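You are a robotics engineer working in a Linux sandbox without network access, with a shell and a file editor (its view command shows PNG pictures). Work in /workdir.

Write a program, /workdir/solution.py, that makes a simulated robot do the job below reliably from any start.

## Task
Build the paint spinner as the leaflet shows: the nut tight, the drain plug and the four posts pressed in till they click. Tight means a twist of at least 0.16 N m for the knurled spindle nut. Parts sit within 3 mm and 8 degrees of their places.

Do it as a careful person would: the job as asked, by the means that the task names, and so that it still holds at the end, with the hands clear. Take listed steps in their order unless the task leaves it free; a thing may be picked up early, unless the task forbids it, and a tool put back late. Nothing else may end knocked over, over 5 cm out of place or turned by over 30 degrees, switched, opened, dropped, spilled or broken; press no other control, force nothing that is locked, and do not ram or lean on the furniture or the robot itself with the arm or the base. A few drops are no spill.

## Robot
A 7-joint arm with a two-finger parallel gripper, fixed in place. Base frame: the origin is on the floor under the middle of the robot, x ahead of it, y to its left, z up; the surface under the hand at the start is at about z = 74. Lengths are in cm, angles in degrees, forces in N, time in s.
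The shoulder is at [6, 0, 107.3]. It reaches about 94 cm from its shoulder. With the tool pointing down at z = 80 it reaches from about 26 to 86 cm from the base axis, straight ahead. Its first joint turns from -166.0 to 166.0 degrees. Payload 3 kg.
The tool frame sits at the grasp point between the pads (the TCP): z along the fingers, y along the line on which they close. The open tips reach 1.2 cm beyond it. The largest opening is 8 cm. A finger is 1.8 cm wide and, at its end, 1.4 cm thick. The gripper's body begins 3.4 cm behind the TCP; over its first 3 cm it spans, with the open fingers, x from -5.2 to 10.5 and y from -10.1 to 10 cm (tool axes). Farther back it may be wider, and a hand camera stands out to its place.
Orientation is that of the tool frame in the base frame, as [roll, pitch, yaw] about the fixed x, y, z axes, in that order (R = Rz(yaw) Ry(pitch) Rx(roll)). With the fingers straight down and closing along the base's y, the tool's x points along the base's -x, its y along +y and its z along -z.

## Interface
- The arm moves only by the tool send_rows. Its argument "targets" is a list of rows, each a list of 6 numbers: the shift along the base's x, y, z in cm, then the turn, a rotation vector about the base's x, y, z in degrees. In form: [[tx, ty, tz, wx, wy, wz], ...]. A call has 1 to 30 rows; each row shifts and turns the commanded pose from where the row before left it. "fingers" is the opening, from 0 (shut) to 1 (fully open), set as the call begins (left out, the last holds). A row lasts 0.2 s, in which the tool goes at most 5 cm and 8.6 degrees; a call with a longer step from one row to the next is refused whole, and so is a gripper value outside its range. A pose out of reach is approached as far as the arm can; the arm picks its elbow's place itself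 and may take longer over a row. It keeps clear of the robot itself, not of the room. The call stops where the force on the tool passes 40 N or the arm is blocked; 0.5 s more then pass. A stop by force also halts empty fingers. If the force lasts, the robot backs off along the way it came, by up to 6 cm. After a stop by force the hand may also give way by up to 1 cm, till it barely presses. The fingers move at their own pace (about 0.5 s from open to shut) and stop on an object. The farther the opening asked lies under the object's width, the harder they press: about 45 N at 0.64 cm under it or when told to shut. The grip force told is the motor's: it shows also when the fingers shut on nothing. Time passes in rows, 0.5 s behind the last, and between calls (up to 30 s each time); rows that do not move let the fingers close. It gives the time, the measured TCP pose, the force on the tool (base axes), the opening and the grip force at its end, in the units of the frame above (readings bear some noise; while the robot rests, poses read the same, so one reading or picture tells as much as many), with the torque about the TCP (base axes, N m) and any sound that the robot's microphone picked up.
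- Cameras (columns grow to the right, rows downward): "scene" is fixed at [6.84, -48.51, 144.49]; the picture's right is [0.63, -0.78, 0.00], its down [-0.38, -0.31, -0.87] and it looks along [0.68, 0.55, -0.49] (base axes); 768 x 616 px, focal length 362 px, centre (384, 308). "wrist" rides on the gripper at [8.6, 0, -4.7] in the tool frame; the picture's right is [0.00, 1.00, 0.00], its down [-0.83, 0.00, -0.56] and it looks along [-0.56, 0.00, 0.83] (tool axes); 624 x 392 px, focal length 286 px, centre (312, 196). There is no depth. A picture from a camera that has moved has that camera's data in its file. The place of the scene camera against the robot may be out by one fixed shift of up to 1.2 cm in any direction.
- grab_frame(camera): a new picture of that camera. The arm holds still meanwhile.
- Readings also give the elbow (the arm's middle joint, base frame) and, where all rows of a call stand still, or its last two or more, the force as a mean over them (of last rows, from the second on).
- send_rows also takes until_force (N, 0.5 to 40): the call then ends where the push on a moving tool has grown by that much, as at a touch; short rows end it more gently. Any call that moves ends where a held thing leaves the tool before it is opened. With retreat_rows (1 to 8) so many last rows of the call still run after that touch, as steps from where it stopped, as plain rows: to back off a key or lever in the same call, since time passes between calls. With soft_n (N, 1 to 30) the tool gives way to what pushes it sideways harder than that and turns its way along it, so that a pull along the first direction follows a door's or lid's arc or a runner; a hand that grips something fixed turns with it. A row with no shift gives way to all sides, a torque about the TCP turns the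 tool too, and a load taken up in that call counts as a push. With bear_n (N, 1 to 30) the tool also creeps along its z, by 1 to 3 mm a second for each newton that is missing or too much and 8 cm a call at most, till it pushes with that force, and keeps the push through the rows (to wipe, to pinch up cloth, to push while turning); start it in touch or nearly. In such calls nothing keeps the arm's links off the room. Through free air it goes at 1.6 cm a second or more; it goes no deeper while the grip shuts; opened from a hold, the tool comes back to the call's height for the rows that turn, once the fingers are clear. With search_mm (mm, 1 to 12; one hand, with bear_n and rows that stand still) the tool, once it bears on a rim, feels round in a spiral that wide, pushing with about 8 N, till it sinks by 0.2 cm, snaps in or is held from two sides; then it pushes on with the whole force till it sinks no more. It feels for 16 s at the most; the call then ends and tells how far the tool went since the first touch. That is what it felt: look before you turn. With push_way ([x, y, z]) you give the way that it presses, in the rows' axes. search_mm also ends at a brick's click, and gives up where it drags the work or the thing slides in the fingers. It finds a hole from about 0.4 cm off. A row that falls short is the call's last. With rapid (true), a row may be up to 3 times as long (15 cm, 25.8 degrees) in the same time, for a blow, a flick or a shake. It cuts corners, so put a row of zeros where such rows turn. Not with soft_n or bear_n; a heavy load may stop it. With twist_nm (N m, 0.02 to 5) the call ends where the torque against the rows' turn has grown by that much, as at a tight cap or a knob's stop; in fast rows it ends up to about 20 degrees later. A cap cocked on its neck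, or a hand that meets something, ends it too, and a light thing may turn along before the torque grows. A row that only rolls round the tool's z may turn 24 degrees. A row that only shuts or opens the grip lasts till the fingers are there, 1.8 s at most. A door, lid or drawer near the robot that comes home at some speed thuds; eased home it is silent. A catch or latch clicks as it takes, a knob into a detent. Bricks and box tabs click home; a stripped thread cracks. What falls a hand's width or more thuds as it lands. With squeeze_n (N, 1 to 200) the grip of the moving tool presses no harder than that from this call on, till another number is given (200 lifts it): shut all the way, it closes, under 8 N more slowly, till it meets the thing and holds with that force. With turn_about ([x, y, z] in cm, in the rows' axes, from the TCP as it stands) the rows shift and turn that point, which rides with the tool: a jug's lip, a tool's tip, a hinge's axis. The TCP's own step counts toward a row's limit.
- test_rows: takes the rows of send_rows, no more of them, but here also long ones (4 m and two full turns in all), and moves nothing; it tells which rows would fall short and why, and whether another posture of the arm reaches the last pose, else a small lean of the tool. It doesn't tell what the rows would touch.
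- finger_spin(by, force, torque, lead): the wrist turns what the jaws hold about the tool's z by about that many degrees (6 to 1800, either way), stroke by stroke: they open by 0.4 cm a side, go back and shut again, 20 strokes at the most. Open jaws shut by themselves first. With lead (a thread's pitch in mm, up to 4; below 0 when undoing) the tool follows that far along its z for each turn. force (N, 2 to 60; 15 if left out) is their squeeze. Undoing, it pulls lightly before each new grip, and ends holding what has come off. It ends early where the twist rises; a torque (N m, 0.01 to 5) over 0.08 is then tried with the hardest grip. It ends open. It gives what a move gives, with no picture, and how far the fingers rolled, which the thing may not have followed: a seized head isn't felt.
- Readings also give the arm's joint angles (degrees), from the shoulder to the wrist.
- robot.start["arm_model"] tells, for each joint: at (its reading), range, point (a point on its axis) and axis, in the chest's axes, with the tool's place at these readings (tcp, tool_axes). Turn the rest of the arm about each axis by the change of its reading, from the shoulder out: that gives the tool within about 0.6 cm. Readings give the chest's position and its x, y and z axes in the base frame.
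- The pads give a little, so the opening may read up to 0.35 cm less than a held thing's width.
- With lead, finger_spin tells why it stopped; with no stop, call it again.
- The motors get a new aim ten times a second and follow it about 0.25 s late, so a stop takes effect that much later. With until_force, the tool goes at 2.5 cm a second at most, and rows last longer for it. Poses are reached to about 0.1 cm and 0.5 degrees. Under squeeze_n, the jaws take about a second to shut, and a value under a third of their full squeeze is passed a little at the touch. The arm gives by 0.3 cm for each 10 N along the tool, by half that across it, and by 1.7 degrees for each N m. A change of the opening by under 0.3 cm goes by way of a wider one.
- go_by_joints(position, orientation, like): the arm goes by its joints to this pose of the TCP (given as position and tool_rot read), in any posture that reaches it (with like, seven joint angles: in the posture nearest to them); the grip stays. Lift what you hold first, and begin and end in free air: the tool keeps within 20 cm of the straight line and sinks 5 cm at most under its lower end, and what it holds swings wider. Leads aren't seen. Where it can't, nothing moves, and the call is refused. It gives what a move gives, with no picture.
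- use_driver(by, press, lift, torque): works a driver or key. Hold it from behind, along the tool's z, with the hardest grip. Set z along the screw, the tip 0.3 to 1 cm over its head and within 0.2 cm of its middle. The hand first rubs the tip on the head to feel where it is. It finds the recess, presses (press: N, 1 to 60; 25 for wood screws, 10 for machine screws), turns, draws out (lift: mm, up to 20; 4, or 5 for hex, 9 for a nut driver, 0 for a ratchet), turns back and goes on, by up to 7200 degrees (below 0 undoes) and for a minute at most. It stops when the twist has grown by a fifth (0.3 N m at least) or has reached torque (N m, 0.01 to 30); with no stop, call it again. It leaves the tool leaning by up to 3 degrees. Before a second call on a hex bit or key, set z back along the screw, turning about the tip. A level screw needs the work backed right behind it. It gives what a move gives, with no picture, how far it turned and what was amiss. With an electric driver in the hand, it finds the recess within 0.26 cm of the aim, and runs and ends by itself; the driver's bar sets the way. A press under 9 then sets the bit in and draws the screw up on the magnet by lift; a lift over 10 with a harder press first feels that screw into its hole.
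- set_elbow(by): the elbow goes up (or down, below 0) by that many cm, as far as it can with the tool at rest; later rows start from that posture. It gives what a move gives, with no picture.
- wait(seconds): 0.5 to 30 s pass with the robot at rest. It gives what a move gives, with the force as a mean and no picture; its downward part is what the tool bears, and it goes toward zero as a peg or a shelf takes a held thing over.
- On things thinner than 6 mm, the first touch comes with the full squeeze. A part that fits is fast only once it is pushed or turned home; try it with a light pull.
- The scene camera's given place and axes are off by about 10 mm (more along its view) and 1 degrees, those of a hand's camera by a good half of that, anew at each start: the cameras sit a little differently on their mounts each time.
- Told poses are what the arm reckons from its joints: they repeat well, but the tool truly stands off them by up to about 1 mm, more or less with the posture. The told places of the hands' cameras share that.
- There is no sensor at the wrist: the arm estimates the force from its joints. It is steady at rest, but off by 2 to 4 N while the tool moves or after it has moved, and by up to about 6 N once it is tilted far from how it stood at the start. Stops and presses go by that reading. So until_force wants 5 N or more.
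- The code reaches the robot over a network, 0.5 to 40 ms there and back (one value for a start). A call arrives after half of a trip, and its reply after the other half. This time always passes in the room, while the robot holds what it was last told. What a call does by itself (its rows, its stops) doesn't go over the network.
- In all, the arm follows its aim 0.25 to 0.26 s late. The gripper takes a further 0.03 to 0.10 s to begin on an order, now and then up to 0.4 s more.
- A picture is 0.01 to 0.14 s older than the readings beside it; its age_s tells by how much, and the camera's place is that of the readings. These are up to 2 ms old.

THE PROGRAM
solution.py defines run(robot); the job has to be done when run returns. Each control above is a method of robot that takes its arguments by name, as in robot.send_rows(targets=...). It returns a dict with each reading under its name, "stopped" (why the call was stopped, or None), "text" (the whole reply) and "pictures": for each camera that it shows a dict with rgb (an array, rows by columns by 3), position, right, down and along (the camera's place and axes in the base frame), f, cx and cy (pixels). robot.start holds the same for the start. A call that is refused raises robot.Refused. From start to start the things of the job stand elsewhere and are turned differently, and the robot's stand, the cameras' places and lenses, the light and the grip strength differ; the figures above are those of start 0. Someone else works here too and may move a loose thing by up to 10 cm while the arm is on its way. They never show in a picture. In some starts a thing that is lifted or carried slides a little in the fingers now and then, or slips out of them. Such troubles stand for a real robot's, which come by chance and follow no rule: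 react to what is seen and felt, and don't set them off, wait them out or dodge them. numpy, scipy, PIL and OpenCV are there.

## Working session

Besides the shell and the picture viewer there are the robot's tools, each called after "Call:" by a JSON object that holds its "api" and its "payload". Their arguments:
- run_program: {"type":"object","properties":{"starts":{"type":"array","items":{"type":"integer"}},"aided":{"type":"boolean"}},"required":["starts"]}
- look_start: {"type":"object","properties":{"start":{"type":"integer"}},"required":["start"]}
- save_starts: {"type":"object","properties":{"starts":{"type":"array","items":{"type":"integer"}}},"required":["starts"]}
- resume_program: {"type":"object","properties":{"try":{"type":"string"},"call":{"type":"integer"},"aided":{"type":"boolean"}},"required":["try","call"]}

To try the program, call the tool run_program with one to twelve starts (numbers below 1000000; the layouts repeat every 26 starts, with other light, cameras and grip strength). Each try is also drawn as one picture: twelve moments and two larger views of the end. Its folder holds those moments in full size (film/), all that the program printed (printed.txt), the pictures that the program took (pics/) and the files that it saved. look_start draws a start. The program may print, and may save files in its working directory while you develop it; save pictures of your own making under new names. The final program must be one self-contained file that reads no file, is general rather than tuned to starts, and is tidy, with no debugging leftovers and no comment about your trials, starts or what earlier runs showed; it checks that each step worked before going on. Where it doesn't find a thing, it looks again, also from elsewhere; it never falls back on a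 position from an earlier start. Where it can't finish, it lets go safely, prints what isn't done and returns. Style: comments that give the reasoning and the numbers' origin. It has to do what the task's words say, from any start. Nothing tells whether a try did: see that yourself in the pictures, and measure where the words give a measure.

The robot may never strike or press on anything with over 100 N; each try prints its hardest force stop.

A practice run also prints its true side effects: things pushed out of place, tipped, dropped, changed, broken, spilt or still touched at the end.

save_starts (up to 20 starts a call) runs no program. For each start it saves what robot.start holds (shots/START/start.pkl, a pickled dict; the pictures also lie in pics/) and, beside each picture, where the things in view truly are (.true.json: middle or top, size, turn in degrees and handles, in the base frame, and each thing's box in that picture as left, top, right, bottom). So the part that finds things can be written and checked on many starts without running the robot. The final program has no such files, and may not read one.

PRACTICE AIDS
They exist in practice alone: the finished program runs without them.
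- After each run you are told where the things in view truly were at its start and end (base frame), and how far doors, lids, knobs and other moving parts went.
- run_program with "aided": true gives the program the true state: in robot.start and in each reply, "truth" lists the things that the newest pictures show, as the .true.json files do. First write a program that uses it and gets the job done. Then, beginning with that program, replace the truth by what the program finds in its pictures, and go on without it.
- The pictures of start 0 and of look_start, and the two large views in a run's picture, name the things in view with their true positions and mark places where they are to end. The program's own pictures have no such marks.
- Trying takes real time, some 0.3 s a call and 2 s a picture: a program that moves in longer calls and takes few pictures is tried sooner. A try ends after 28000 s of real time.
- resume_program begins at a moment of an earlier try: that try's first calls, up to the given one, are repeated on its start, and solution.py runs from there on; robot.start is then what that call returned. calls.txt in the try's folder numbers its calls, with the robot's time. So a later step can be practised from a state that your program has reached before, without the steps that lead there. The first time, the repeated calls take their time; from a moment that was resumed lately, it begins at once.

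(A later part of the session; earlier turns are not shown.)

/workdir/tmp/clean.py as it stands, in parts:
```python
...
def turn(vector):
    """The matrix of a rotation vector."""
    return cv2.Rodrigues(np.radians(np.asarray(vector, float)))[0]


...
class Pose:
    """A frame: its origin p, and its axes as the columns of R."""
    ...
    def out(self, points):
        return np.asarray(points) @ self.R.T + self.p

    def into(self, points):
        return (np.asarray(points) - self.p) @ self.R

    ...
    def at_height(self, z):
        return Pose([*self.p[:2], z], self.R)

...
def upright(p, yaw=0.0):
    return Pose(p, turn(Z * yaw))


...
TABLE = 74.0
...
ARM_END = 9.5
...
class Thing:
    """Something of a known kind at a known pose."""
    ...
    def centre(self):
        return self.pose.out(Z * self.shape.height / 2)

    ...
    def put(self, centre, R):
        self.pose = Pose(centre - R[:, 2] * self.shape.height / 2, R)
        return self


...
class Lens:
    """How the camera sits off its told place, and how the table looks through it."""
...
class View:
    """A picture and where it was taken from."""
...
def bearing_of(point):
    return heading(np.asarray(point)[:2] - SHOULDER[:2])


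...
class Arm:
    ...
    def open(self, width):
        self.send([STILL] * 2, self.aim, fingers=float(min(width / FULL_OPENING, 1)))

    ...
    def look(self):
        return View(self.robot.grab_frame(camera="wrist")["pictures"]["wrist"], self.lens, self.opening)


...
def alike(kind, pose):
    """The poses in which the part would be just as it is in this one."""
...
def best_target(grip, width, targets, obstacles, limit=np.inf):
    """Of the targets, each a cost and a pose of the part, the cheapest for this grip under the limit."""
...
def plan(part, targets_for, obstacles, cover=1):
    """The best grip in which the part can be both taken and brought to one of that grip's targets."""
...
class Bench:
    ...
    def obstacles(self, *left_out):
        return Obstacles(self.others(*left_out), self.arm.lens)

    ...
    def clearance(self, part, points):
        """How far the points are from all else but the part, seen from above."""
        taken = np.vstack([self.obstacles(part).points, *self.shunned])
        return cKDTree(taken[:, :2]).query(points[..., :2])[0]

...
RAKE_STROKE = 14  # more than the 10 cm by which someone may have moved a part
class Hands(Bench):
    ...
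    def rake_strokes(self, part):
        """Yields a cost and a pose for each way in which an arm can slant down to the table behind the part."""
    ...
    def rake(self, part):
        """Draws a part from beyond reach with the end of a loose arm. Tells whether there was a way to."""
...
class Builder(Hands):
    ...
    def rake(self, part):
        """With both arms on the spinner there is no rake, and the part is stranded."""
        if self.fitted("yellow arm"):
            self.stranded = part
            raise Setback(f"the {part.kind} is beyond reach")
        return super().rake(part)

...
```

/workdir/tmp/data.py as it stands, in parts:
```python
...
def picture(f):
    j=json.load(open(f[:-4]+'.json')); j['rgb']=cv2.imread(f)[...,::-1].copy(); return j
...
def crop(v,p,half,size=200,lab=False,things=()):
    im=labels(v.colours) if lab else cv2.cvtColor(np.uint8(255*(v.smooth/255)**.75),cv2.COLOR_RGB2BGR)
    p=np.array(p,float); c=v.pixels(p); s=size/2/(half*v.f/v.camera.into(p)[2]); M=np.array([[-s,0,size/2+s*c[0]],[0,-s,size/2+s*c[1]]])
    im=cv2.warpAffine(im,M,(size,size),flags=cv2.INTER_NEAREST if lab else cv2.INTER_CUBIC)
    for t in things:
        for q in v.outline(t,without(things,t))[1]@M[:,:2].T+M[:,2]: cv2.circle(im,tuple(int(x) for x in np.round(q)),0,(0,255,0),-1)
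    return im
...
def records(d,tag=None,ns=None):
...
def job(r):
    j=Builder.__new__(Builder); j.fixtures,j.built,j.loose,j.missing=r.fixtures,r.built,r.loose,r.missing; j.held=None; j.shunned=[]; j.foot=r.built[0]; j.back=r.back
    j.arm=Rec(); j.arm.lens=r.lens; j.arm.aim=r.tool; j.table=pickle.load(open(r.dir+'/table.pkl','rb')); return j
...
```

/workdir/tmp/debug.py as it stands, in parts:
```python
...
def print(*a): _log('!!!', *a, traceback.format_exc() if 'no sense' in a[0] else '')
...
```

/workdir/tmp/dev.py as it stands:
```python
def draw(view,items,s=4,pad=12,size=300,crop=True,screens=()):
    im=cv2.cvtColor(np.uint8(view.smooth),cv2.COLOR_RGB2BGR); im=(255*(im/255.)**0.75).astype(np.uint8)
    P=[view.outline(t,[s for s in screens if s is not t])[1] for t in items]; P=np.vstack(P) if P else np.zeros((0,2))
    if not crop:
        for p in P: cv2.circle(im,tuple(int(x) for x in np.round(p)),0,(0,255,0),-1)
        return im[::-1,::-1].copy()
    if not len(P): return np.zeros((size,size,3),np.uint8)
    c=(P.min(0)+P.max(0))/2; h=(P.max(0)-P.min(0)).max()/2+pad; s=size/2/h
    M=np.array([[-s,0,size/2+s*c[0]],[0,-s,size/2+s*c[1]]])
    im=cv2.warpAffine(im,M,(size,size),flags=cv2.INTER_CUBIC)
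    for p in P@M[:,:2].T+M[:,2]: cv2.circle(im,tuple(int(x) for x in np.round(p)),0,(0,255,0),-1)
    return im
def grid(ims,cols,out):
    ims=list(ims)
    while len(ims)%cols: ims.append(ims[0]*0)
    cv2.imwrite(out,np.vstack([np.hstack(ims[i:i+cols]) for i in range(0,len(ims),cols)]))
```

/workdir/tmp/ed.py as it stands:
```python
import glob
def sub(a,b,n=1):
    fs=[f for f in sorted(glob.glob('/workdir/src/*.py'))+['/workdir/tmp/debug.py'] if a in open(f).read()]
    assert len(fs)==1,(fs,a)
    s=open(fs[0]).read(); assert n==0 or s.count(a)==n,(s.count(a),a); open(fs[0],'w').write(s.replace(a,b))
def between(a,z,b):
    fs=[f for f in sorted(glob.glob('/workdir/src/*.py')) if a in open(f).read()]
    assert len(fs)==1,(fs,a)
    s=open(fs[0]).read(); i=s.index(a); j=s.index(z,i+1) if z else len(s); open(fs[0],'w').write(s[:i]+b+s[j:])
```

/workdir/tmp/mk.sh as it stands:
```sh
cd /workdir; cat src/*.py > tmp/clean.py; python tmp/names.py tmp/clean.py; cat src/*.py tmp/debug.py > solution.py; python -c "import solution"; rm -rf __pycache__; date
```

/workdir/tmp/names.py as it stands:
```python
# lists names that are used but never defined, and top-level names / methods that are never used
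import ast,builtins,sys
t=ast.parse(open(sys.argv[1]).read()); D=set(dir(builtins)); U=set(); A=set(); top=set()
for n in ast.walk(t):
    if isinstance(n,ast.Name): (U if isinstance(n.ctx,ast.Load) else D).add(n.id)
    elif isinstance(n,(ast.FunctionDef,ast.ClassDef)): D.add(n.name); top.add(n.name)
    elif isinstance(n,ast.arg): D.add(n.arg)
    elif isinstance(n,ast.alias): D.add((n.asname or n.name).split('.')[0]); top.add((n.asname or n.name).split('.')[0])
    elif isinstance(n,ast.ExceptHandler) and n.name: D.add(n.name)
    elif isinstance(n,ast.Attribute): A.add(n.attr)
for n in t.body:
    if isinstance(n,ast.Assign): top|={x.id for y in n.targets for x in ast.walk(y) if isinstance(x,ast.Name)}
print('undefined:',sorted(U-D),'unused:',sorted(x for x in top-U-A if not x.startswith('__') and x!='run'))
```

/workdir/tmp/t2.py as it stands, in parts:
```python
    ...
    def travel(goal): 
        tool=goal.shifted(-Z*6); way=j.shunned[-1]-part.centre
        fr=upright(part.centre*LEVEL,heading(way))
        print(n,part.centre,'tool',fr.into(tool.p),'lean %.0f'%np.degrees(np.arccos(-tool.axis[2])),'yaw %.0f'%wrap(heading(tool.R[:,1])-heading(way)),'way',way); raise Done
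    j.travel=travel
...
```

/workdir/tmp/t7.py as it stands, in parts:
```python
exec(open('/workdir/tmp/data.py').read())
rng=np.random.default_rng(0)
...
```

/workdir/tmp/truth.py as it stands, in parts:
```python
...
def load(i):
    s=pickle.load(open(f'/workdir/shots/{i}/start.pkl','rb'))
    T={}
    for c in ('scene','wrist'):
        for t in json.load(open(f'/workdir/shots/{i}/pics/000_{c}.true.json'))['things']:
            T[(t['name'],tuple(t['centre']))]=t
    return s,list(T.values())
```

```bash
cd /workdir && cat src/*.py > solution.py && python -c "import solution" && rm -rf __pycache__ && python tmp/names.py solution.py; grep -nE "#.*\b(start|starts|run|runs|trial|tried|earlier|debug|TODO)\b" solution.py; grep -nE "open\(.*['\"]|pickle|truth|import os|print\(" solution.py; awk 'length>120' solution.py | wc -l; wc solution.py; md5sum solution.py
```

```text
undefined: [] unused: []
620:        # An edge that runs across the expected one counts for nothing.
2141:        # At this height the pads cover the nut over its whole run, and keep off the washer.
2189:                print(f"Setback: {setback}.")
2191:                print(f"Setback: the pictures make no sense ({error}).")
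2242:    print(f"Not done: {', '.join(undone)}." if undone else "The paint spinner is built.")
0
  2242  13668 110394 solution.py
a41442c1ba5dbe567a857afa03013b4d  solution.py
```

Call:
{"api": "run_program", "payload": {"starts": [300,301,302,303,304,305,306,307,308,309,310,311]}}

```text
start 300: the program ran to its end; ended at 1256 s after 655 calls; force stops 0; side effects: none; picture: runs/068_start300/film.png
truly, at the start (base frame, cm): splash bowl middle [60.3, 48.0, 76.5], turned -4.0 degrees; spacer sleeve middle [48.1, -2.0, 74.7], turned 157.0 degrees; ball bearing middle [37.4, -2.4, 74.5], turned 56.0 degrees; paint shield middle [59.9, -33.6, 74.6], turned 92.0 degrees; spinner hub middle [89.1, -14.6, 75.6], turned -56.0 degrees; wide washer middle [58.5, -14.0, 74.1], turned -60.0 degrees; red spinner arm middle [56.4, 6.1, 74.4], turned 5.0 degrees; yellow spinner arm middle [72.7, -13.1, 75.6], turned 8.0 degrees; drain plug middle [49.8, -6.3, 75.3], turned -3.0 degrees; red canvas post middle [56.9, -3.2, 76.0], turned 25.0 degrees; red canvas post middle [68.7, 31.9, 76.0], turned -68.0 degrees; yellow canvas post middle [83.4, 19.5, 75.6], turned 81.0 degrees; yellow canvas post middle [82.0, -6.0, 75.6], turned 117.0 degrees; knurled spindle nut middle [63.7, -25.5, 74.7], turned -82.0 degrees
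truly, at the end (base frame, cm): splash bowl middle [69.0, 18.1, 78.5], turned -89.0 degrees; spacer sleeve middle [69.0, 18.0, 80.9], turned 177.0 degrees; paint shield middle [69.0, 18.0, 83.3], turned 102.0 degrees; spinner hub middle [69.0, 18.0, 85.6], turned -92.0 degrees; wide washer middle [69.0, 18.0, 87.3], turned -85.0 degrees; red spinner arm middle [69.0, 18.0, 86.0], turned -93.0 degrees; yellow spinner arm middle [69.0, 18.0, 86.8], turned -1.0 degrees; drain plug middle [59.6, 17.9, 77.3], turned -63.0 degrees; red canvas post middle [69.4, 26.0, 87.7], turned 45.0 degrees; red canvas post middle [68.6, 10.0, 87.7], turned -18.0 degrees; yellow canvas post middle [61.0, 18.2, 88.1], turned 132.0 degrees; yellow canvas post middle [77.0, 17.8, 88.1], turned 128.0 degrees; knurled spindle nut middle [69.0, 18.0, 88.2], turned -61.0 degrees; cast spinner foot middle [69.0, 18.0, 81.4], turned -90.0 degrees
Setback: the fingers missed the shield.
The paint spinner is built.

start 301: the program ran to its end; ended at 1254 s after 652 calls; force stops 0; side effects: none; picture: runs/068_start301/film.png
truly, at the start (base frame, cm): splash bowl middle [57.7, 51.5, 76.5], turned -74.0 degrees; spacer sleeve middle [59.8, -11.2, 74.7], turned -147.0 degrees; ball bearing middle [54.2, 15.4, 74.5], turned 109.0 degrees; paint shield middle [46.6, -13.0, 74.6], turned -165.0 degrees; spinner hub middle [90.0, -10.5, 75.6], turned 52.0 degrees; wide washer middle [75.5, -23.4, 74.1], turned -92.0 degrees; red spinner arm middle [65.4, -0.9, 75.5], turned -2.0 degrees; yellow spinner arm middle [75.5, -6.6, 75.8], turned -2.0 degrees; drain plug middle [81.7, 35.0, 75.3], turned -37.0 degrees; red canvas post middle [69.6, 11.3, 76.0], turned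 23.0 degrees; red canvas post middle [87.0, 15.8, 76.0], turned 46.0 degrees; yellow canvas post middle [58.7, 7.3, 75.6], turned 87.0 degrees; yellow canvas post middle [65.2, 12.3, 75.6], turned -67.0 degrees; knurled spindle nut middle [50.2, 9.3, 74.7], turned -12.0 degrees; cast spinner foot middle [74.0, 23.0, 81.4], turned -90.0 degrees
truly, at the end (base frame, cm): splash bowl middle [73.9, 23.0, 78.5], turned -93.0 degrees; spacer sleeve middle [74.0, 23.0, 80.9], turned -169.0 degrees; paint shield middle [74.0, 23.0, 83.3], turned -144.0 degrees; spinner hub middle [74.0, 23.0, 85.6], turned 89.0 degrees; wide washer middle [74.0, 23.0, 87.3], turned -143.0 degrees; red spinner arm middle [74.0, 23.1, 86.0], turned 89.0 degrees; yellow spinner arm middle [74.0, 23.1, 86.8], turned 0.0 degrees; drain plug middle [64.5, 23.4, 77.3], turned 33.0 degrees; red canvas post middle [74.1, 31.1, 87.7], turned 85.0 degrees; red canvas post middle [73.8, 15.1, 87.7], turned -3.0 degrees; yellow canvas post middle [66.0, 23.1, 88.1], turned 107.0 degrees; yellow canvas post middle [82.0, 23.1, 88.1], turned -136.0 degrees; knurled spindle nut middle [74.0, 23.0, 88.2], turned 7.0 degrees; cast spinner foot middle [74.0, 23.0, 81.4], turned -90.0 degrees
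The paint spinner is built.

start 302: the program ran to its end; ended at 1215 s after 688 calls; force stops 0; side effects: none; picture: runs/068_start302/film.png
truly, at the start (base frame, cm): splash bowl middle [79.0, -12.0, 76.5], turned -56.0 degrees; spacer sleeve middle [48.4, -27.6, 74.7], turned 65.0 degrees; ball bearing middle [42.2, -67.3, 74.5], turned 171.0 degrees; paint shield middle [31.3, -42.2, 74.6], turned -35.0 degrees; spinner hub middle [67.7, -49.0, 75.6], turned -171.0 degrees; wide washer middle [26.3, -56.2, 74.1], turned -144.0 degrees; red spinner arm middle [44.3, -52.0, 75.8], turned -42.0 degrees; yellow spinner arm middle [41.5, -56.8, 75.8], turned -45.0 degrees; drain plug middle [22.9, -61.3, 75.3], turned 134.0 degrees; red canvas post middle [49.1, -51.6, 75.3], turned -27.0 degrees; red canvas post middle [45.6, -23.2, 76.0], turned -77.0 degrees; yellow canvas post middle [49.6, -32.4, 75.6], turned -171.0 degrees; yellow canvas post middle [55.9, -61.1, 75.6], turned -61.0 degrees; knurled spindle nut middle [36.6, -71.5, 74.7], turned 95.0 degrees; cast spinner foot middle [61.5, -36.1, 81.4], turned -135.0 degrees
truly, at the end (base frame, cm): splash bowl middle [61.6, -36.0, 78.5], turned -133.0 degrees; spacer sleeve middle [61.5, -36.0, 80.9], turned -114.0 degrees; paint shield middle [61.5, -36.0, 83.3], turned -65.0 degrees; spinner hub middle [61.5, -36.0, 85.6], turned -135.0 degrees; wide washer middle [61.6, -36.1, 87.3], turned -165.0 degrees; red spinner arm middle [61.6, -36.0, 86.0], turned 45.0 degrees; yellow spinner arm middle [61.6, -36.0, 86.8], turned -44.0 degrees; drain plug middle [54.8, -29.5, 77.3], turned 83.0 degrees; red canvas post middle [67.2, -30.3, 87.7], turned 8.0 degrees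; red canvas post middle [56.0, -41.7, 87.7], turned -116.0 degrees; yellow canvas post middle [55.9, -30.5, 88.1], turned 129.0 degrees; yellow canvas post middle [67.3, -41.6, 88.1], turned -32.0 degrees; knurled spindle nut middle [61.5, -36.1, 88.2], turned 66.0 degrees; cast spinner foot middle [61.5, -36.1, 81.4], turned -135.0 degrees
Setback: the bowl slipped out of the fingers.
Setback: the shield slipped out of the fingers.
The paint spinner is built.

start 303: the program ran to its end; ended at 1232 s after 661 calls; force stops 0; side effects: none; picture: runs/068_start303/film.png
truly, at the start (base frame, cm): splash bowl middle [53.2, 37.2, 76.5], turned -107.0 degrees; spacer sleeve middle [48.1, -4.2, 74.7], turned 83.0 degrees; ball bearing middle [48.7, -31.5, 74.5], turned 96.0 degrees; paint shield middle [77.0, -31.4, 74.6], turned -150.0 degrees; spinner hub middle [47.8, -24.5, 75.6], turned -121.0 degrees; wide washer middle [68.4, -28.6, 74.1], turned -69.0 degrees; red spinner arm middle [72.4, -14.3, 75.8], turned -5.0 degrees; yellow spinner arm middle [69.5, -20.8, 75.8], turned 0.0 degrees; drain plug middle [54.8, 5.2, 75.3], turned 65.0 degrees; red canvas post middle [57.7, -24.4, 76.0], turned 90.0 degrees; red canvas post middle [78.1, -2.7, 76.0], turned -78.0 degrees; yellow canvas post middle [56.2, -10.8, 75.6], turned 163.0 degrees; yellow canvas post middle [94.1, -11.4, 75.6], turned -30.0 degrees; knurled spindle nut middle [53.6, -0.4, 74.7], turned -60.0 degrees; cast spinner foot middle [69.0, 8.0, 81.4], turned -90.0 degrees
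truly, at the end (base frame, cm): splash bowl middle [69.1, 8.3, 78.5], turned -89.0 degrees; paint shield middle [68.9, 8.3, 83.3], turned -141.0 degrees; spinner hub middle [69.0, 8.3, 85.6], turned 179.0 degrees; wide washer middle [68.9, 8.3, 87.3], turned -65.0 degrees; red spinner arm middle [69.0, 8.3, 86.0], turned 89.0 degrees; yellow spinner arm middle [68.9, 8.3, 86.8], turned 0.0 degrees; drain plug middle [59.7, 8.2, 77.3], turned -115.0 degrees; red canvas post middle [68.8, 0.3, 87.7], turned 90.0 degrees; red canvas post middle [69.1, 16.3, 87.7], turned 161.0 degrees; yellow canvas post middle [76.9, 8.3, 88.1], turned 112.0 degrees; yellow canvas post middle [60.9, 8.3, 88.1], turned -129.0 degrees; knurled spindle nut middle [69.0, 8.3, 88.2], turned -50.0 degrees; cast spinner foot middle [69.0, 8.3, 81.4], turned -82.0 degrees
The paint spinner is built.

start 304: the program ran to its end; ended at 1184 s after 602 calls; force stops 0; side effects: none; picture: runs/068_start304/film.png
truly, at the start (base frame, cm): splash bowl middle [62.7, 45.8, 76.5], turned 147.0 degrees; spacer sleeve middle [81.7, -3.3, 74.7], turned -138.0 degrees; ball bearing middle [72.1, -38.8, 74.5], turned -151.0 degrees; paint shield middle [55.1, -10.9, 74.6], turned 168.0 degrees; spinner hub middle [49.0, 17.4, 75.6], turned 28.0 degrees; wide washer middle [78.7, -24.9, 74.1], turned -110.0 degrees; red spinner arm middle [67.0, -4.1, 75.8], turned 3.0 degrees; yellow spinner arm middle [71.0, -11.4, 75.8], turned 4.0 degrees; drain plug middle [55.3, 21.7, 75.3], turned -132.0 degrees; red canvas post middle [80.6, -17.8, 76.0], turned 152.0 degrees; red canvas post middle [75.6, 5.0, 74.7], turned -179.0 degrees; yellow canvas post middle [55.9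, 4.9, 75.6], turned 148.0 degrees; yellow canvas post middle [86.6, 7.8, 75.6], turned 80.0 degrees; knurled spindle nut middle [61.9, 4.3, 74.7], turned -42.0 degrees
truly, at the end (base frame, cm): splash bowl middle [69.0, 17.9, 78.5], turned -89.0 degrees; spacer sleeve middle [69.0, 18.0, 80.9], turned 179.0 degrees; paint shield middle [69.1, 18.0, 83.3], turned -174.0 degrees; spinner hub middle [69.1, 18.0, 85.6], turned -2.0 degrees; wide washer middle [69.0, 18.0, 87.3], turned -113.0 degrees; red spinner arm middle [69.1, 18.0, 86.0], turned 88.0 degrees; yellow spinner arm middle [69.1, 18.0, 86.8], turned -2.0 degrees; drain plug middle [59.6, 17.8, 77.3], turned 68.0 degrees; red canvas post middle [69.4, 26.0, 87.7], turned 173.0 degrees; red canvas post middle [68.8, 10.0, 87.7], turned 104.0 degrees; yellow canvas post middle [77.1, 17.7, 88.2], turned 78.0 degrees; yellow canvas post middle [61.1, 18.3, 88.1], turned 81.0 degrees; knurled spindle nut middle [69.0, 18.0, 88.2], turned 67.0 degrees; cast spinner foot middle [69.0, 18.0, 81.4], turned -90.0 degrees
The paint spinner is built.

start 305: the program ran to its end; ended at 1175 s after 609 calls; force stops 0; side effects: none; picture: runs/068_start305/film.png
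truly, at the start (base frame, cm): splash bowl middle [87.4, 5.5, 76.5], turned 88.0 degrees; spacer sleeve middle [79.3, -41.1, 74.7], turned -109.0 degrees; ball bearing middle [39.9, -33.4, 74.5], turned 44.0 degrees; paint shield middle [23.9, -48.7, 74.6], turned 105.0 degrees; spinner hub middle [49.1, -64.8, 75.6], turned -159.0 degrees; wide washer middle [48.0, -52.5, 74.1], turned -128.0 degrees; red spinner arm middle [49.9, -34.5, 75.4], turned -49.0 degrees; yellow spinner arm middle [58.6, -53.1, 75.4], turned -33.0 degrees; drain plug middle [55.9, -27.3, 75.3], turned 73.0 degrees; red canvas post middle [47.6, -21.4, 76.0], turned -78.0 degrees; red canvas post middle [35.0, -58.2, 76.0], turned -44.0 degrees; yellow canvas post middle [40.0, -46.3, 75.6], turned 9.0 degrees; yellow canvas post middle [45.2, -48.5, 75.6], turned -93.0 degrees; knurled spindle nut middle [46.9, -58.6, 74.7], turned -119.0 degrees
truly, at the end (base frame, cm): splash bowl middle [72.0, -25.5, 78.5], turned -136.0 degrees; spacer sleeve middle [72.1, -25.4, 80.9], turned -133.0 degrees; paint shield middle [72.1, -25.4, 83.3], turned 85.0 degrees; spinner hub middle [72.1, -25.4, 85.6], turned 137.0 degrees; wide washer middle [72.1, -25.4, 87.3], turned -155.0 degrees; red spinner arm middle [72.1, -25.4, 86.0], turned 47.0 degrees; yellow spinner arm middle [72.1, -25.5, 86.8], turned -43.0 degrees; drain plug middle [65.5, -18.7, 77.3], turned -177.0 degrees; red canvas post middle [77.5, -19.6, 87.7], turned -96.0 degrees; red canvas post middle [66.6, -31.3, 87.7], turned -74.0 degrees; yellow canvas post middle [66.3, -20.0, 88.1], turned -11.0 degrees; yellow canvas post middle [78.0, -30.9, 88.1], turned -114.0 degrees; knurled spindle nut middle [72.1, -25.4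, 88.2], turned -140.0 degrees; cast spinner foot middle [72.1, -25.4, 81.4], turned -135.0 degrees
Setback: the sleeve slipped out of the fingers.
Setback: the bearing slipped out of the fingers.
The paint spinner is built.

start 306: the program ran to its end; ended at 1074 s after 544 calls; force stops 0; side effects: none; picture: runs/068_start306/film.png
truly, at the start (base frame, cm): splash bowl middle [62.1, 50.7, 76.5], turned 62.0 degrees; spacer sleeve middle [91.6, -3.1, 74.7], turned -143.0 degrees; ball bearing middle [49.3, 7.3, 74.5], turned 124.0 degrees; paint shield middle [84.6, -15.0, 74.6], turned 29.0 degrees; spinner hub middle [70.7, -11.9, 75.6], turned -134.0 degrees; wide washer middle [77.2, -15.0, 74.1], turned -95.0 degrees; red spinner arm middle [76.0, 1.0, 75.8], turned -4.0 degrees; yellow spinner arm middle [76.7, -4.8, 75.8], turned 5.0 degrees; drain plug middle [83.5, -27.6, 75.3], turned -141.0 degrees; red canvas post middle [55.1, 2.4, 76.0], turned 168.0 degrees; red canvas post middle [94.5, 1.8, 76.0], turned 98.0 degrees; yellow canvas post middle [54.5, -12.7, 75.6], turned 138.0 degrees; yellow canvas post middle [55.7, -23.5, 75.6], turned 90.0 degrees; knurled spindle nut middle [69.8, -27.1, 74.7], turned 134.0 degrees
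truly, at the end (base frame, cm): splash bowl middle [73.9, 22.9, 78.5], turned -91.0 degrees; spacer sleeve middle [74.0, 23.0, 80.9], turned 17.0 degrees; paint shield middle [74.0, 23.0, 83.3], turned 59.0 degrees; spinner hub middle [74.0, 23.0, 85.6], turned -180.0 degrees; wide washer middle [73.9, 23.0, 87.3], turned -86.0 degrees; red spinner arm middle [74.0, 23.0, 86.0], turned 90.0 degrees; yellow spinner arm middle [74.0, 23.0, 86.8], turned 0.0 degrees; drain plug middle [64.5, 23.1, 77.3], turned 69.0 degrees; red canvas post middle [74.0, 31.0, 87.7], turned -171.0 degrees; red canvas post middle [73.9, 15.0, 87.7], turned -172.0 degrees; yellow canvas post middle [82.0, 23.0, 88.1], turned 158.0 degrees; yellow canvas post middle [66.0, 23.0, 88.1], turned 110.0 degrees; knurled spindle nut middle [74.0, 23.0, 88.2], turned 154.0 degrees; cast spinner foot middle [74.0, 23.0, 81.4], turned -90.0 degrees
The paint spinner is built.

start 307: the program ran to its end; ended at 1061 s after 537 calls; force stops 0; side effects: none; picture: runs/068_start307/film.png
truly, at the start (base frame, cm): splash bowl middle [52.0, 47.9, 76.5], turned -97.0 degrees; spacer sleeve middle [55.0, -26.3, 74.7], turned -174.0 degrees; ball bearing middle [49.2, -18.9, 74.5], turned -138.0 degrees; paint shield middle [76.0, -15.8, 74.6], turned -118.0 degrees; spinner hub middle [84.4, -10.8, 75.6], turned 29.0 degrees; wide washer middle [61.1, -14.4, 74.1], turned -91.0 degrees; red spinner arm middle [72.1, 1.6, 75.8], turned 2.0 degrees; yellow spinner arm middle [70.5, -5.5, 75.8], turned -1.0 degrees; drain plug middle [59.2, 2.0, 75.3], turned 110.0 degrees; red canvas post middle [51.4, 27.4, 76.0], turned -24.0 degrees; red canvas post middle [54.2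, -5.4, 76.0], turned -76.0 degrees; yellow canvas post middle [55.8, 20.6, 75.6], turned 177.0 degrees; yellow canvas post middle [50.7, 8.0, 75.6], turned 14.0 degrees; knurled spindle nut middle [60.5, -19.5, 74.7], turned -128.0 degrees; cast spinner foot middle [69.0, 23.0, 81.4], turned -90.0 degrees
truly, at the end (base frame, cm): splash bowl middle [69.1, 22.9, 78.5], turned -92.0 degrees; spacer sleeve middle [69.0, 23.0, 80.9], turned -154.0 degrees; paint shield middle [69.0, 23.0, 83.3], turned -98.0 degrees; spinner hub middle [69.0, 23.0, 85.6], turned -90.0 degrees; wide washer middle [69.0, 23.0, 87.3], turned -115.0 degrees; red spinner arm middle [69.0, 23.0, 86.0], turned 90.0 degrees; yellow spinner arm middle [69.1, 23.0, 86.8], turned 1.0 degrees; drain plug middle [59.7, 23.2, 77.3], turned 60.0 degrees; red canvas post middle [69.0, 31.0, 87.7], turned 6.0 degrees; red canvas post middle [69.0, 15.0, 87.7], turned -66.0 degrees; yellow canvas post middle [77.1, 23.2, 88.1], turned 177.0 degrees; yellow canvas post middle [61.1, 22.9, 88.1], turned 35.0 degrees; knurled spindle nut middle [69.0, 23.0, 88.2], turned -108.0 degrees; cast spinner foot middle [69.0, 23.0, 81.4], turned -90.0 degrees
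The paint spinner is built.

start 308: the program ran to its end; ended at 1041 s after 555 calls; force stops 0; side effects: none; picture: runs/068_start308/film.png
truly, at the start (base frame, cm): splash bowl middle [73.0, 48.5, 76.5], turned 110.0 degrees; spacer sleeve middle [83.6, -8.5, 74.7], turned 147.0 degrees; ball bearing middle [53.5, -30.7, 74.5], turned -34.0 degrees; paint shield middle [86.5, -32.9, 74.6], turned -176.0 degrees; spinner hub middle [56.0, -1.1, 75.6], turned 136.0 degrees; wide washer middle [78.6, -31.3, 74.1], turned -58.0 degrees; red spinner arm middle [58.4, -13.9, 75.3], turned -4.0 degrees; yellow spinner arm middle [64.8, -22.6, 75.7], turned -6.0 degrees; drain plug middle [72.4, -41.0, 75.3], turned -151.0 degrees; red canvas post middle [49.6, 2.4, 76.0], turned -22.0 degrees; red canvas post middle [75.9, -6.1, 76.0], turned -75.0 degrees; yellow canvas post middle [81.2, -14.1, 75.6], turned -153.0 degrees; yellow canvas post middle [78.8, -26.8, 75.6], turned 116.0 degrees; knurled spindle nut middle [66.1, -42.9, 74.7], turned 173.0 degrees; cast spinner foot middle [69.0, 8.0, 81.4], turned -90.0 degrees
truly, at the end (base frame, cm): splash bowl middle [69.0, 7.9, 78.5], turned -91.0 degrees; paint shield middle [69.0, 8.0, 83.3], turned 44.0 degrees; spinner hub middle [69.0, 8.0, 85.6], turned -90.0 degrees; wide washer middle [69.0, 8.0, 87.3], turned -155.0 degrees; red spinner arm middle [69.1, 8.1, 86.0], turned 91.0 degrees; yellow spinner arm middle [69.1, 8.1, 86.8], turned 0.0 degrees; drain plug middle [59.6, 8.1, 77.3], turned 149.0 degrees; red canvas post middle [69.1, 0.1, 87.7], turned -22.0 degrees; red canvas post middle [69.0, 16.1, 87.7], turned -163.0 degrees; yellow canvas post middle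 [77.1, 8.1, 88.1], turned -143.0 degrees; yellow canvas post middle [61.1, 8.0, 88.1], turned 125.0 degrees; knurled spindle nut middle [69.0, 8.0, 88.2], turned -177.0 degrees; cast spinner foot middle [69.0, 8.0, 81.4], turned -90.0 degrees
The paint spinner is built.

start 309: the program ran to its end; ended at 1127 s after 574 calls; force stops 0; side effects: none; picture: runs/068_start309/film.png
truly, at the start (base frame, cm): splash bowl middle [69.3, 47.4, 76.5], turned 27.0 degrees; spacer sleeve middle [57.5, -12.6, 74.7], turned 13.0 degrees; ball bearing middle [59.6, -18.0, 74.5], turned -47.0 degrees; paint shield middle [40.6, -25.5, 74.6], turned 120.0 degrees; spinner hub middle [85.7, -34.6, 75.6], turned 170.0 degrees; wide washer middle [61.9, -26.1, 74.1], turned -57.0 degrees; red spinner arm middle [66.7, -3.9, 75.8], turned 2.0 degrees; yellow spinner arm middle [72.9, -12.2, 75.6], turned 16.0 degrees; drain plug middle [60.6, 5.0, 75.3], turned 61.0 degrees; red canvas post middle [53.8, -2.2, 76.0], turned -54.0 degrees; red canvas post middle [41.4, 3.9, 76.0], turned 42.0 degrees; yellow canvas post middle [87.7, -7.8, 75.6], turned -131.0 degrees; yellow canvas post middle [81.3, 14.3, 75.6], turned 83.0 degrees; knurled spindle nut middle [90.4, -2.7, 74.7], turned -71.0 degrees; cast spinner foot middle [69.0, 18.0, 81.4], turned -90.0 degrees
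truly, at the end (base frame, cm): splash bowl middle [69.0, 18.1, 78.5], turned -89.0 degrees; spacer sleeve middle [69.0, 17.9, 80.9], turned 34.0 degrees; paint shield middle [69.0, 18.0, 83.3], turned 140.0 degrees; spinner hub middle [69.0, 18.0, 85.6], turned -1.0 degrees; wide washer middle [69.0, 18.0, 87.3], turned -26.0 degrees; red spinner arm middle [69.0, 18.0, 86.0], turned 89.0 degrees; yellow spinner arm middle [69.1, 18.1, 86.8], turned -1.0 degrees; drain plug middle [59.6, 17.9, 77.3], turned 161.0 degrees; red canvas post middle [69.2, 26.0, 87.7], turned -34.0 degrees; red canvas post middle [68.8, 10.0, 87.7], turned -98.0 degrees; yellow canvas post middle [61.1, 18.2, 88.1], turned -112.0 degrees; yellow canvas post middle [77.0, 17.9, 88.1], turned 133.0 degrees; knurled spindle nut middle [69.0, 18.0, 88.2], turned -60.0 degrees; cast spinner foot middle [69.0, 18.0, 81.4], turned -90.0 degrees
The paint spinner is built.

start 310: the program ran to its end; ended at 1954 s after 932 calls; force stops 0; side effects: none; picture: runs/068_start310/film.png
truly, at the start (base frame, cm): splash bowl middle [56.4, 59.6, 76.5], turned 120.0 degrees; spacer sleeve middle [82.2, -10.3, 74.7], turned 91.0 degrees; ball bearing middle [44.8, 0.2, 74.5], turned -149.0 degrees; paint shield middle [53.8, -10.8, 74.6], turned 157.0 degrees; spinner hub middle [71.9, -3.1, 75.6], turned -103.0 degrees; wide washer middle [74.4, -12.2, 74.1], turned -109.0 degrees; red spinner arm middle [69.2, 10.2, 75.8], turned 3.0 degrees; yellow spinner arm middle [69.5, 4.1, 75.8], turned -8.0 degrees; drain plug middle [53.4, 10.6, 75.3], turned -143.0 degrees; red canvas post middle [46.8, 27.0, 76.0], turned 128.0 degrees; red canvas post middle [52.4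, 27.0, 76.0], turned -16.0 degrees; yellow canvas post middle [43.1, 27.3, 75.6], turned -83.0 degrees; yellow canvas post middle [81.3, 11.9, 75.6], turned 67.0 degrees; knurled spindle nut middle [82.7, -2.2, 74.7], turned -53.0 degrees
truly, at the end (base frame, cm): splash bowl middle [69.0, 33.1, 78.5], turned -92.0 degrees; spacer sleeve middle [69.0, 32.9, 80.9], turned 121.0 degrees; ball bearing middle [69.0, 33.0, 82.2], turned 20.0 degrees; paint shield middle [69.0, 33.0, 83.3], turned -173.0 degrees; spinner hub middle [69.0, 32.9, 85.6], turned 179.0 degrees; red spinner arm middle [85.9, -12.6, 74.4], turned 0.0 degrees; yellow spinner arm middle [61.0, -8.0, 74.4], turned 14.0 degrees; drain plug middle [59.6, 33.4, 77.3], turned -144.0 degrees; red canvas post middle [42.6, 37.9, 76.0], turned -172.0 degrees; red canvas post middle [49.8, 51.0, 76.0], turned 55.0 degrees; yellow canvas post middle [43.1, 27.3, 75.6], turned -83.0 degrees; yellow canvas post middle [103.6, 2.9, 74.8], turned 161.0 degrees; knurled spindle nut middle [42.7, 46.1, 74.7], turned 107.0 degrees
Setback: the nut slipped out of the fingers.
Setback: the yellow post is beyond reach.
Setback: the yellow arm slipped out of the fingers.
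Setback: the fingers can't get at the yellow post.
Setback: the fingers can't get at the yellow post.
Setback: the fingers can't get at the yellow post.
Setback: the fingers can't get at the yellow post.
Setback: the fingers can't get at the yellow post.
Setback: the fingers can't get at the yellow post.
Setback: the fingers can't get at the yellow post.
Not done: red arm not in place, yellow arm not in place, washer not in place, nut not in place, red post not in place, red post not in place, yellow post not in place, yellow post not in place, nut not tight.

start 311: the program ran to its end; ended at 1673 s after 914 calls; force stops 0; side effects: none; picture: runs/068_start311/film.png
truly, at the start (base frame, cm): splash bowl middle [13.7, 79.4, 76.5], turned 17.0 degrees; spacer sleeve middle [52.8, 11.4, 74.7], turned -135.0 degrees; ball bearing middle [41.9, 45.4, 74.5], turned -111.0 degrees; paint shield middle [78.5, 18.3, 74.6], turned -91.0 degrees; spinner hub middle [42.6, 28.7, 75.6], turned 62.0 degrees; wide washer middle [54.7, 31.1, 74.1], turned -22.0 degrees; red spinner arm middle [65.8, 51.0, 75.5], turned 41.0 degrees; yellow spinner arm middle [67.1, 39.3, 74.4], turned 44.0 degrees; drain plug middle [29.1, 50.6, 75.3], turned -142.0 degrees; red canvas post middle [52.8, 67.7, 76.0], turned 71.0 degrees; red canvas post middle [33.8, 71.9, 76.0], turned 93.0 degrees; yellow canvas post middle [56.7, 60.2, 75.6], turned -21.0 degrees; yellow canvas post middle [78.7, 32.0, 75.6], turned 53.0 degrees; knurled spindle nut middle [59.2, 27.1, 74.7], turned 80.0 degrees; cast spinner foot middle [43.1, 61.5, 81.4], turned -45.0 degrees
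truly, at the end (base frame, cm): splash bowl middle [43.1, 61.5, 78.5], turned -42.0 degrees; spacer sleeve middle [43.1, 61.6, 80.9], turned -75.0 degrees; paint shield middle [43.1, 61.7, 83.3], turned -30.0 degrees; spinner hub middle [43.1, 61.7, 85.6], turned 41.0 degrees; wide washer middle [43.1, 61.7, 87.3], turned 46.0 degrees; red spinner arm middle [43.1, 61.7, 86.0], turned 132.0 degrees; yellow spinner arm middle [43.1, 61.7, 86.8], turned 42.0 degrees; drain plug middle [36.9, 54.5, 77.3], turned -94.0 degrees; red canvas post middle [48.4, 55.7, 87.7], turned 121.0 degrees; red canvas post middle [37.7, 67.6, 87.7], turned -126.0 degrees; yellow canvas post middle [49.1, 67.0, 88.1], turned 25.0 degrees; yellow canvas post middle [37.1, 56.4, 88.1], turned -57.0 degrees; knurled spindle nut middle [43.1, 61.6, 88.2], turned 138.0 degrees; cast spinner foot middle [43.1, 61.6, 81.4], turned -42.0 degrees
Setback: the yellow post slipped out of the fingers.
Setback: the bowl has moved.
Setback: the plug slipped out of the fingers.
Setback: the plug does not click.
The paint spinner is built.
```

```bash
cd /workdir; for d in runs/068*; do echo "== $d"; cut -c1-120 $d/printed.txt; done
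```

```text
== runs/068_start300
Setback: the fingers missed the shield.
The paint spinner is built.
== runs/068_start301
The paint spinner is built.
== runs/068_start302
Setback: the bowl slipped out of the fingers.
Setback: the shield slipped out of the fingers.
The paint spinner is built.
== runs/068_start303
The paint spinner is built.
== runs/068_start304
The paint spinner is built.
== runs/068_start305
Setback: the sleeve slipped out of the fingers.
Setback: the bearing slipped out of the fingers.
The paint spinner is built.
== runs/068_start306
The paint spinner is built.
== runs/068_start307
The paint spinner is built.
== runs/068_start308
The paint spinner is built.
== runs/068_start309
The paint spinner is built.
== runs/068_start310
Setback: the nut slipped out of the fingers.
Setback: the yellow post is beyond reach.
Setback: the yellow arm slipped out of the fingers.
Setback: the fingers can't get at the yellow post.
Setback: the fingers can't get at the yellow post.
Setback: the fingers can't get at the yellow post.
Setback: the fingers can't get at the yellow post.
Setback: the fingers can't get at the yellow post.
Setback: the fingers can't get at the yellow post.
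Setback: the fingers can't get at the yellow post.
Not done: red arm not in place, yellow arm not in place, washer not in place, nut not in place, red post not in place, r
== runs/068_start311
Setback: the yellow post slipped out of the fingers.
Setback: the bowl has moved.
Setback: the plug slipped out of the fingers.
Setback: the plug does not click.
The paint spinner is built.
```

View /workdir/runs/068_start310/film.png

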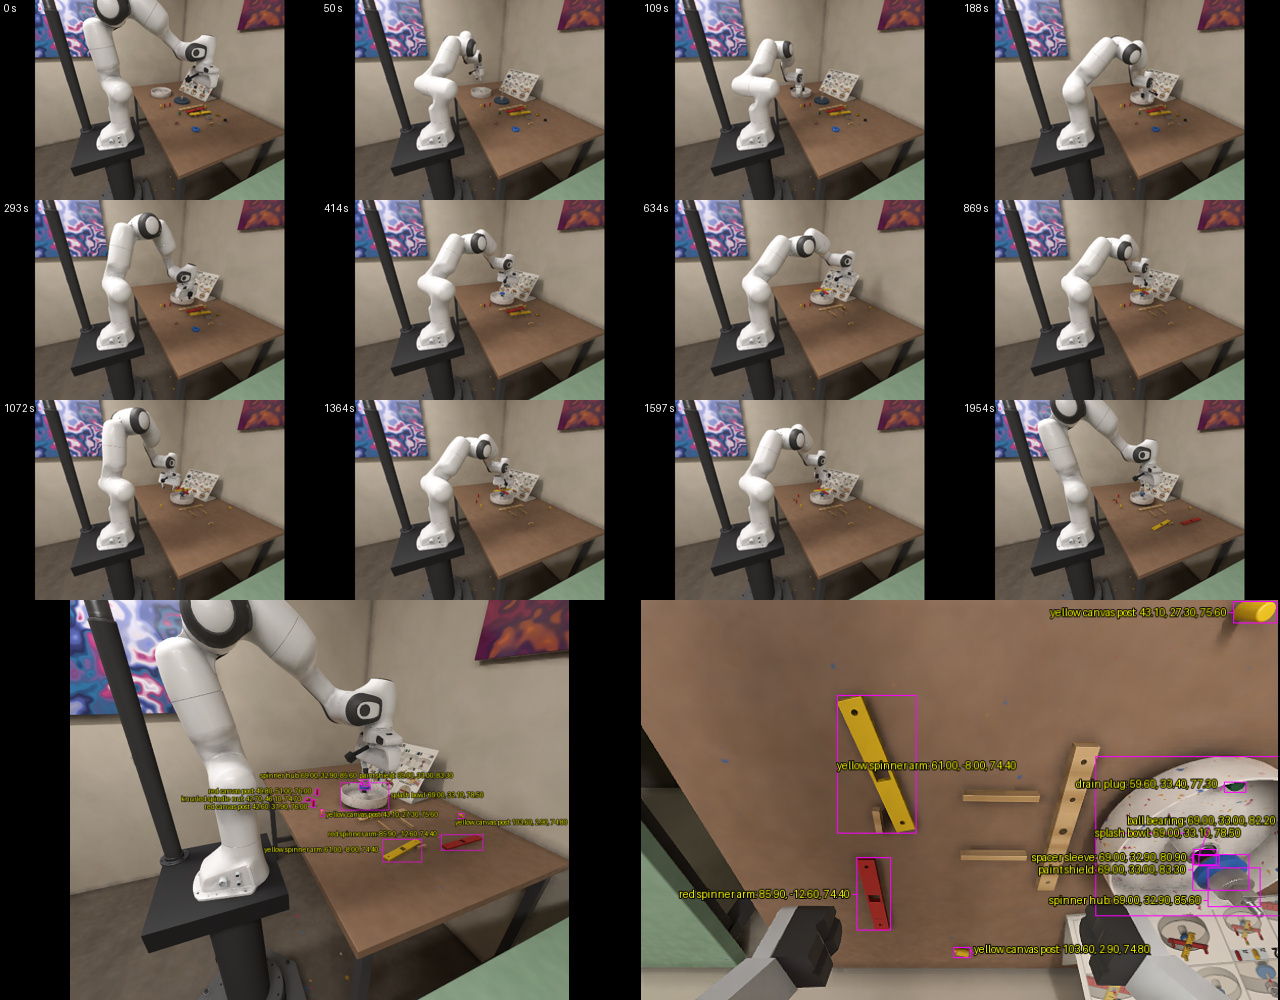

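```bash
cd /workdir && cp solution.py tmp/final_068.py; ls runs/068_start310 runs/068_start310/film; ls runs/068_start310/pics | wc -l; cat tmp/pics.py; cat runs/068_start310/pics/$(ls runs/068_start310/pics | grep json | sed -n 30p)
```

```text
runs/068_start310:
calls.txt
film
film.png
pics
printed.txt
solution.py

runs/068_start310/film:
00_0s.png
01_50s.png
02_109s.png
03_188s.png
04_293s.png
05_414s.png
06_634s.png
07_869s.png
08_1072s.png
09_1364s.png
10_1597s.png
11_1954s.png
374
# python tmp/pics.py run cols scale n... : contact sheet of a clean run's pictures by call number
import sys,glob,re
sys.path.insert(0,'/workdir/tmp'); from sheet import sheet
d='/workdir/runs/'+sys.argv[1]
ns=[int(l.split()[0]) for l in open(d+'/calls.txt') if 'grab' in l]
fs=sorted([f for f in glob.glob(d+'/pics/*_wrist.png') if not f.endswith('000_wrist.png') or '/1000' in f],key=lambda f:int(re.findall(r'(\d+)_wrist',f)[0]))
print(len(ns),len(fs)); m=dict(zip(ns,fs))
sheet([m[int(n)] for n in sys.argv[4:]],int(sys.argv[2]),'/workdir/tmp/o.png',float(sys.argv[3]))
{"position": [66.18, 35.46, 102.22], "right": [0.6742, 0.7386, 0.0034], "down": [0.7286, -0.6659, 0.16], "along": [0.1204, -0.1054, -0.9871], "f": 286.3, "cx": 312.0, "cy": 196.0, "age_s": 0.044}
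```

```bash
cd /workdir && OMP_NUM_THREADS=1 python - <<'E'
exec(open('tmp/data.py').read())
import re
d='/workdir/runs/068_start310'
calls=[l.split() for l in open(d+'/calls.txt')]
ns=[(int(l[0]),float(l[1])) for l in calls if 'grab_frame' in l]
fs=sorted([f for f in glob.glob(d+'/pics/*_wrist.png')],key=lambda f:int(re.findall(r'(\d+)_wrist',f)[0]))[-len(ns):]
lens=Lens(); rows=[]
for p in ([81.3,11.9,75.6],[103.6,2.9,74.8]):
    ims=[]
    for (n,t),f in zip(ns,fs):
        j=json.load(open(f[:-4]+'.json'))
        q=np.array(p)-j['position']; z=q@j['along']; u=j['f']*(q@j['right'])/z+312; v=j['f']*(q@j['down'])/z+196
        if z>0 and 5<u<619 and 5<v<387 and 250<n<720:
            im=crop(View(picture(f),lens,8),p,5,90); cv2.putText(im,str(n),(2,12),0,.4,(255,255,255)); ims.append(im)
    print(len(ims)); ims=ims[::len(ims)//42+1]
    ims+= [np.zeros_like(ims[0])]*(-len(ims)%14)
    rows+=[np.hstack(ims[k:k+14]) for k in range(0,len(ims),14)]
cv2.imwrite('tmp/o.png',np.vstack(rows))
E
```

```text
50
20
```

View /workdir/tmp/o.png

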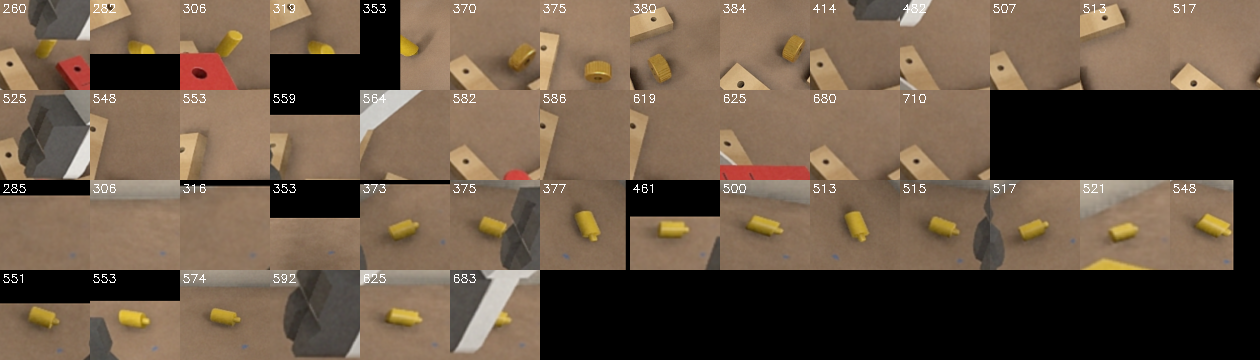

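```bash
cd /workdir && cat > tmp/rk.py <<'E'
exec(open('tmp/data.py').read())
r=list(records('064_start206',ns=range(100,130)))[0]; j=job(r)
bar=Thing('yellow arm',upright([55,-20,74],14))
for kind,R,h in (('yellow post',turn(Y*90),.75),('nut',np.eye(3),.7),('washer',np.eye(3),.1),('red arm',turn(Z*60),.4)):
  for d in (94,96,98,100,102,104):
    part=Thing(kind).put(np.array([6+d,2.9,74+h]),R); j.loose=[bar,part]
    strokes=list(j.rake_strokes(part)); t=time.time()
    how=plan(bar,lambda _:strokes,j.obstacles(bar),cover=1/3)
    if not how.tool: print(kind,d,'none'); break
    target=best_target(how.grip,how.width,strokes,j.obstacles(bar))[1]; tool=target@how.grip
    print(kind,d,'cost %.1f'%how.cost,'grip',how.grip.p,'pick lean %.0f'%(180-how.tool.tilt),'slant %.0f'%target.tilt,'low %.2f'%Thing('red arm',target).lowest,'tool',tool.p,'lean %.0f'%(180-tool.tilt),'%.1fs'%(time.time()-t))
E
OMP_NUM_THREADS=1 python tmp/rk.py
```

```text
yellow post 94 cost 7.7 grip [4.15 0.   1.62] pick lean 50 slant 18 low 74.00 tool [94.47  2.73 79.76] lean 32 1.9s
yellow post 96 cost 11.2 grip [7.65 0.   1.62] pick lean 50 slant 25 low 74.00 tool [92.7   2.62 82.72] lean 25 2.8s
yellow post 98 none
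nut 94 cost 6.8 grip [4.15 0.   1.62] pick lean 50 slant 25 low 74.00 tool [93.43  2.7  81.24] lean 25 2.2s
nut 96 cost 10.8 grip [6.15 0.   1.62] pick lean 50 slant 25 low 74.00 tool [93.62  2.65 82.08] lean 25 3.1s
nut 98 cost 12.5 grip [7.65 0.   1.62] pick lean 50 slant 18 low 74.00 tool [94.61  2.62 80.84] lean 32 2.4s
nut 100 none
washer 94 cost 5.4 grip [4.1  0.   1.64] pick lean 45 slant 25 low 74.00 tool [90.9   2.62 81.24] lean 20 1.4s
washer 96 cost 6.1 grip [4.1  0.   1.64] pick lean 45 slant 18 low 74.00 tool [92.29  2.61 79.77] lean 27 1.5s
washer 98 cost 7.4 grip [4.15 0.   1.62] pick lean 50 slant 18 low 74.00 tool [94.24  2.61 79.76] lean 32 1.6s
washer 100 cost 11.3 grip [7.6  0.   1.64] pick lean 45 slant 18 low 74.00 tool [92.96  2.52 80.85] lean 27 2.5s
washer 102 none
red arm 94 cost 11.2 grip [6.1  0.   1.64] pick lean 45 slant 18 low 74.00 tool [93.1   4.52 80.38] lean 27 2.4s
red arm 96 cost 12.7 grip [7.65 0.   1.62] pick lean 50 slant 18 low 74.00 tool [93.66  4.87 80.84] lean 32 2.5s
red arm 98 none
```

```bash
cd /workdir && python - <<'E'
exec(open('tmp/ed.py').read())
between('    def rake_strokes(self, part):','    def rake(self, part):','''    def rake_strokes(self, part):
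        """Yields a cost and a pose for each way in which an arm can slant down behind the part.

        With its end on the table it draws most surely; at the part's half height it reaches farthest.
        """
        for aside, slant, height in itertools.product((0, 15, -15, 30, -30), (35, 25, 18), (TABLE, part.centre[2])):
            frame = upright(part.centre, bearing_of(part.centre) + aside).at_height(height)
            room = self.clearance(part, frame.out(-np.outer(range(3, RAKE_STROKE), X))).min(initial=4)
            x, _, z = frame.into(part.pose.out(part.shape.skin)).T
            end = Pose(X * (max(x + z / np.tan(np.radians(slant))) + 0.7), turn(Y * slant))
            for pose in alike("red arm", frame @ end @ Pose(-X * ARM_END)):
                yield 8 - room - slant / 10 + abs(aside) / 20 + 2 * (height > TABLE), pose

''')
E
OMP_NUM_THREADS=1 python tmp/rk.py; sh tmp/mk.sh
```

```text
yellow post 94 cost 7.7 grip [4.15 0.   1.62] pick lean 50 slant 18 low 74.00 tool [94.47  2.73 79.76] lean 32 3.7s
yellow post 96 cost 9.2 grip [4.15 0.   1.62] pick lean 50 slant 18 low 74.75 tool [94.16  2.66 80.51] lean 32 4.3s
yellow post 98 cost 13.1 grip [6.15 0.   1.62] pick lean 50 slant 18 low 74.75 tool [94.26  2.61 81.13] lean 32 5.4s
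yellow post 100 cost 14.6 grip [7.65 0.   1.62] pick lean 50 slant 18 low 74.75 tool [94.84  2.58 81.59] lean 32 5.8s
yellow post 102 none
nut 94 cost 6.8 grip [4.15 0.   1.62] pick lean 50 slant 25 low 74.00 tool [93.43  2.7  81.24] lean 25 2.8s
nut 96 cost 9.0 grip [4.15 0.   1.62] pick lean 50 slant 18 low 74.70 tool [93.79  2.65 80.46] lean 32 4.7s
nut 98 cost 12.5 grip [7.65 0.   1.62] pick lean 50 slant 18 low 74.00 tool [94.61  2.62 80.84] lean 32 5.7s
nut 100 cost 14.2 grip [7.65 0.   1.62] pick lean 50 slant 18 low 74.70 tool [94.46  2.57 81.54] lean 32 4.1s
nut 102 none
washer 94 cost 5.4 grip [4.1  0.   1.64] pick lean 45 slant 25 low 74.00 tool [90.9   2.62 81.24] lean 20 2.6s
washer 96 cost 6.1 grip [4.1  0.   1.64] pick lean 45 slant 18 low 74.00 tool [92.29  2.61 79.77] lean 27 2.5s
washer 98 cost 7.4 grip [4.15 0.   1.62] pick lean 50 slant 18 low 74.00 tool [94.24  2.61 79.76] lean 32 2.9s
washer 100 cost 11.3 grip [7.6  0.   1.64] pick lean 45 slant 18 low 74.00 tool [92.96  2.52 80.85] lean 27 5.2s
washer 102 cost 14.4 grip [7.65 0.   1.62] pick lean 50 slant 18 low 74.10 tool [94.6   2.52 80.94] lean 32 4.9s
washer 104 none
red arm 94 cost 9.8 grip [4.15 0.   1.62] pick lean 50 slant 18 low 74.40 tool [93.7   4.38 80.16] lean 32 4.4s
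red arm 96 cost 12.7 grip [7.65 0.   1.62] pick lean 50 slant 18 low 74.00 tool [93.66  4.87 80.84] lean 32 4.7s
red arm 98 none
undefined: [] unused: []
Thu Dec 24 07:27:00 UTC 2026
```

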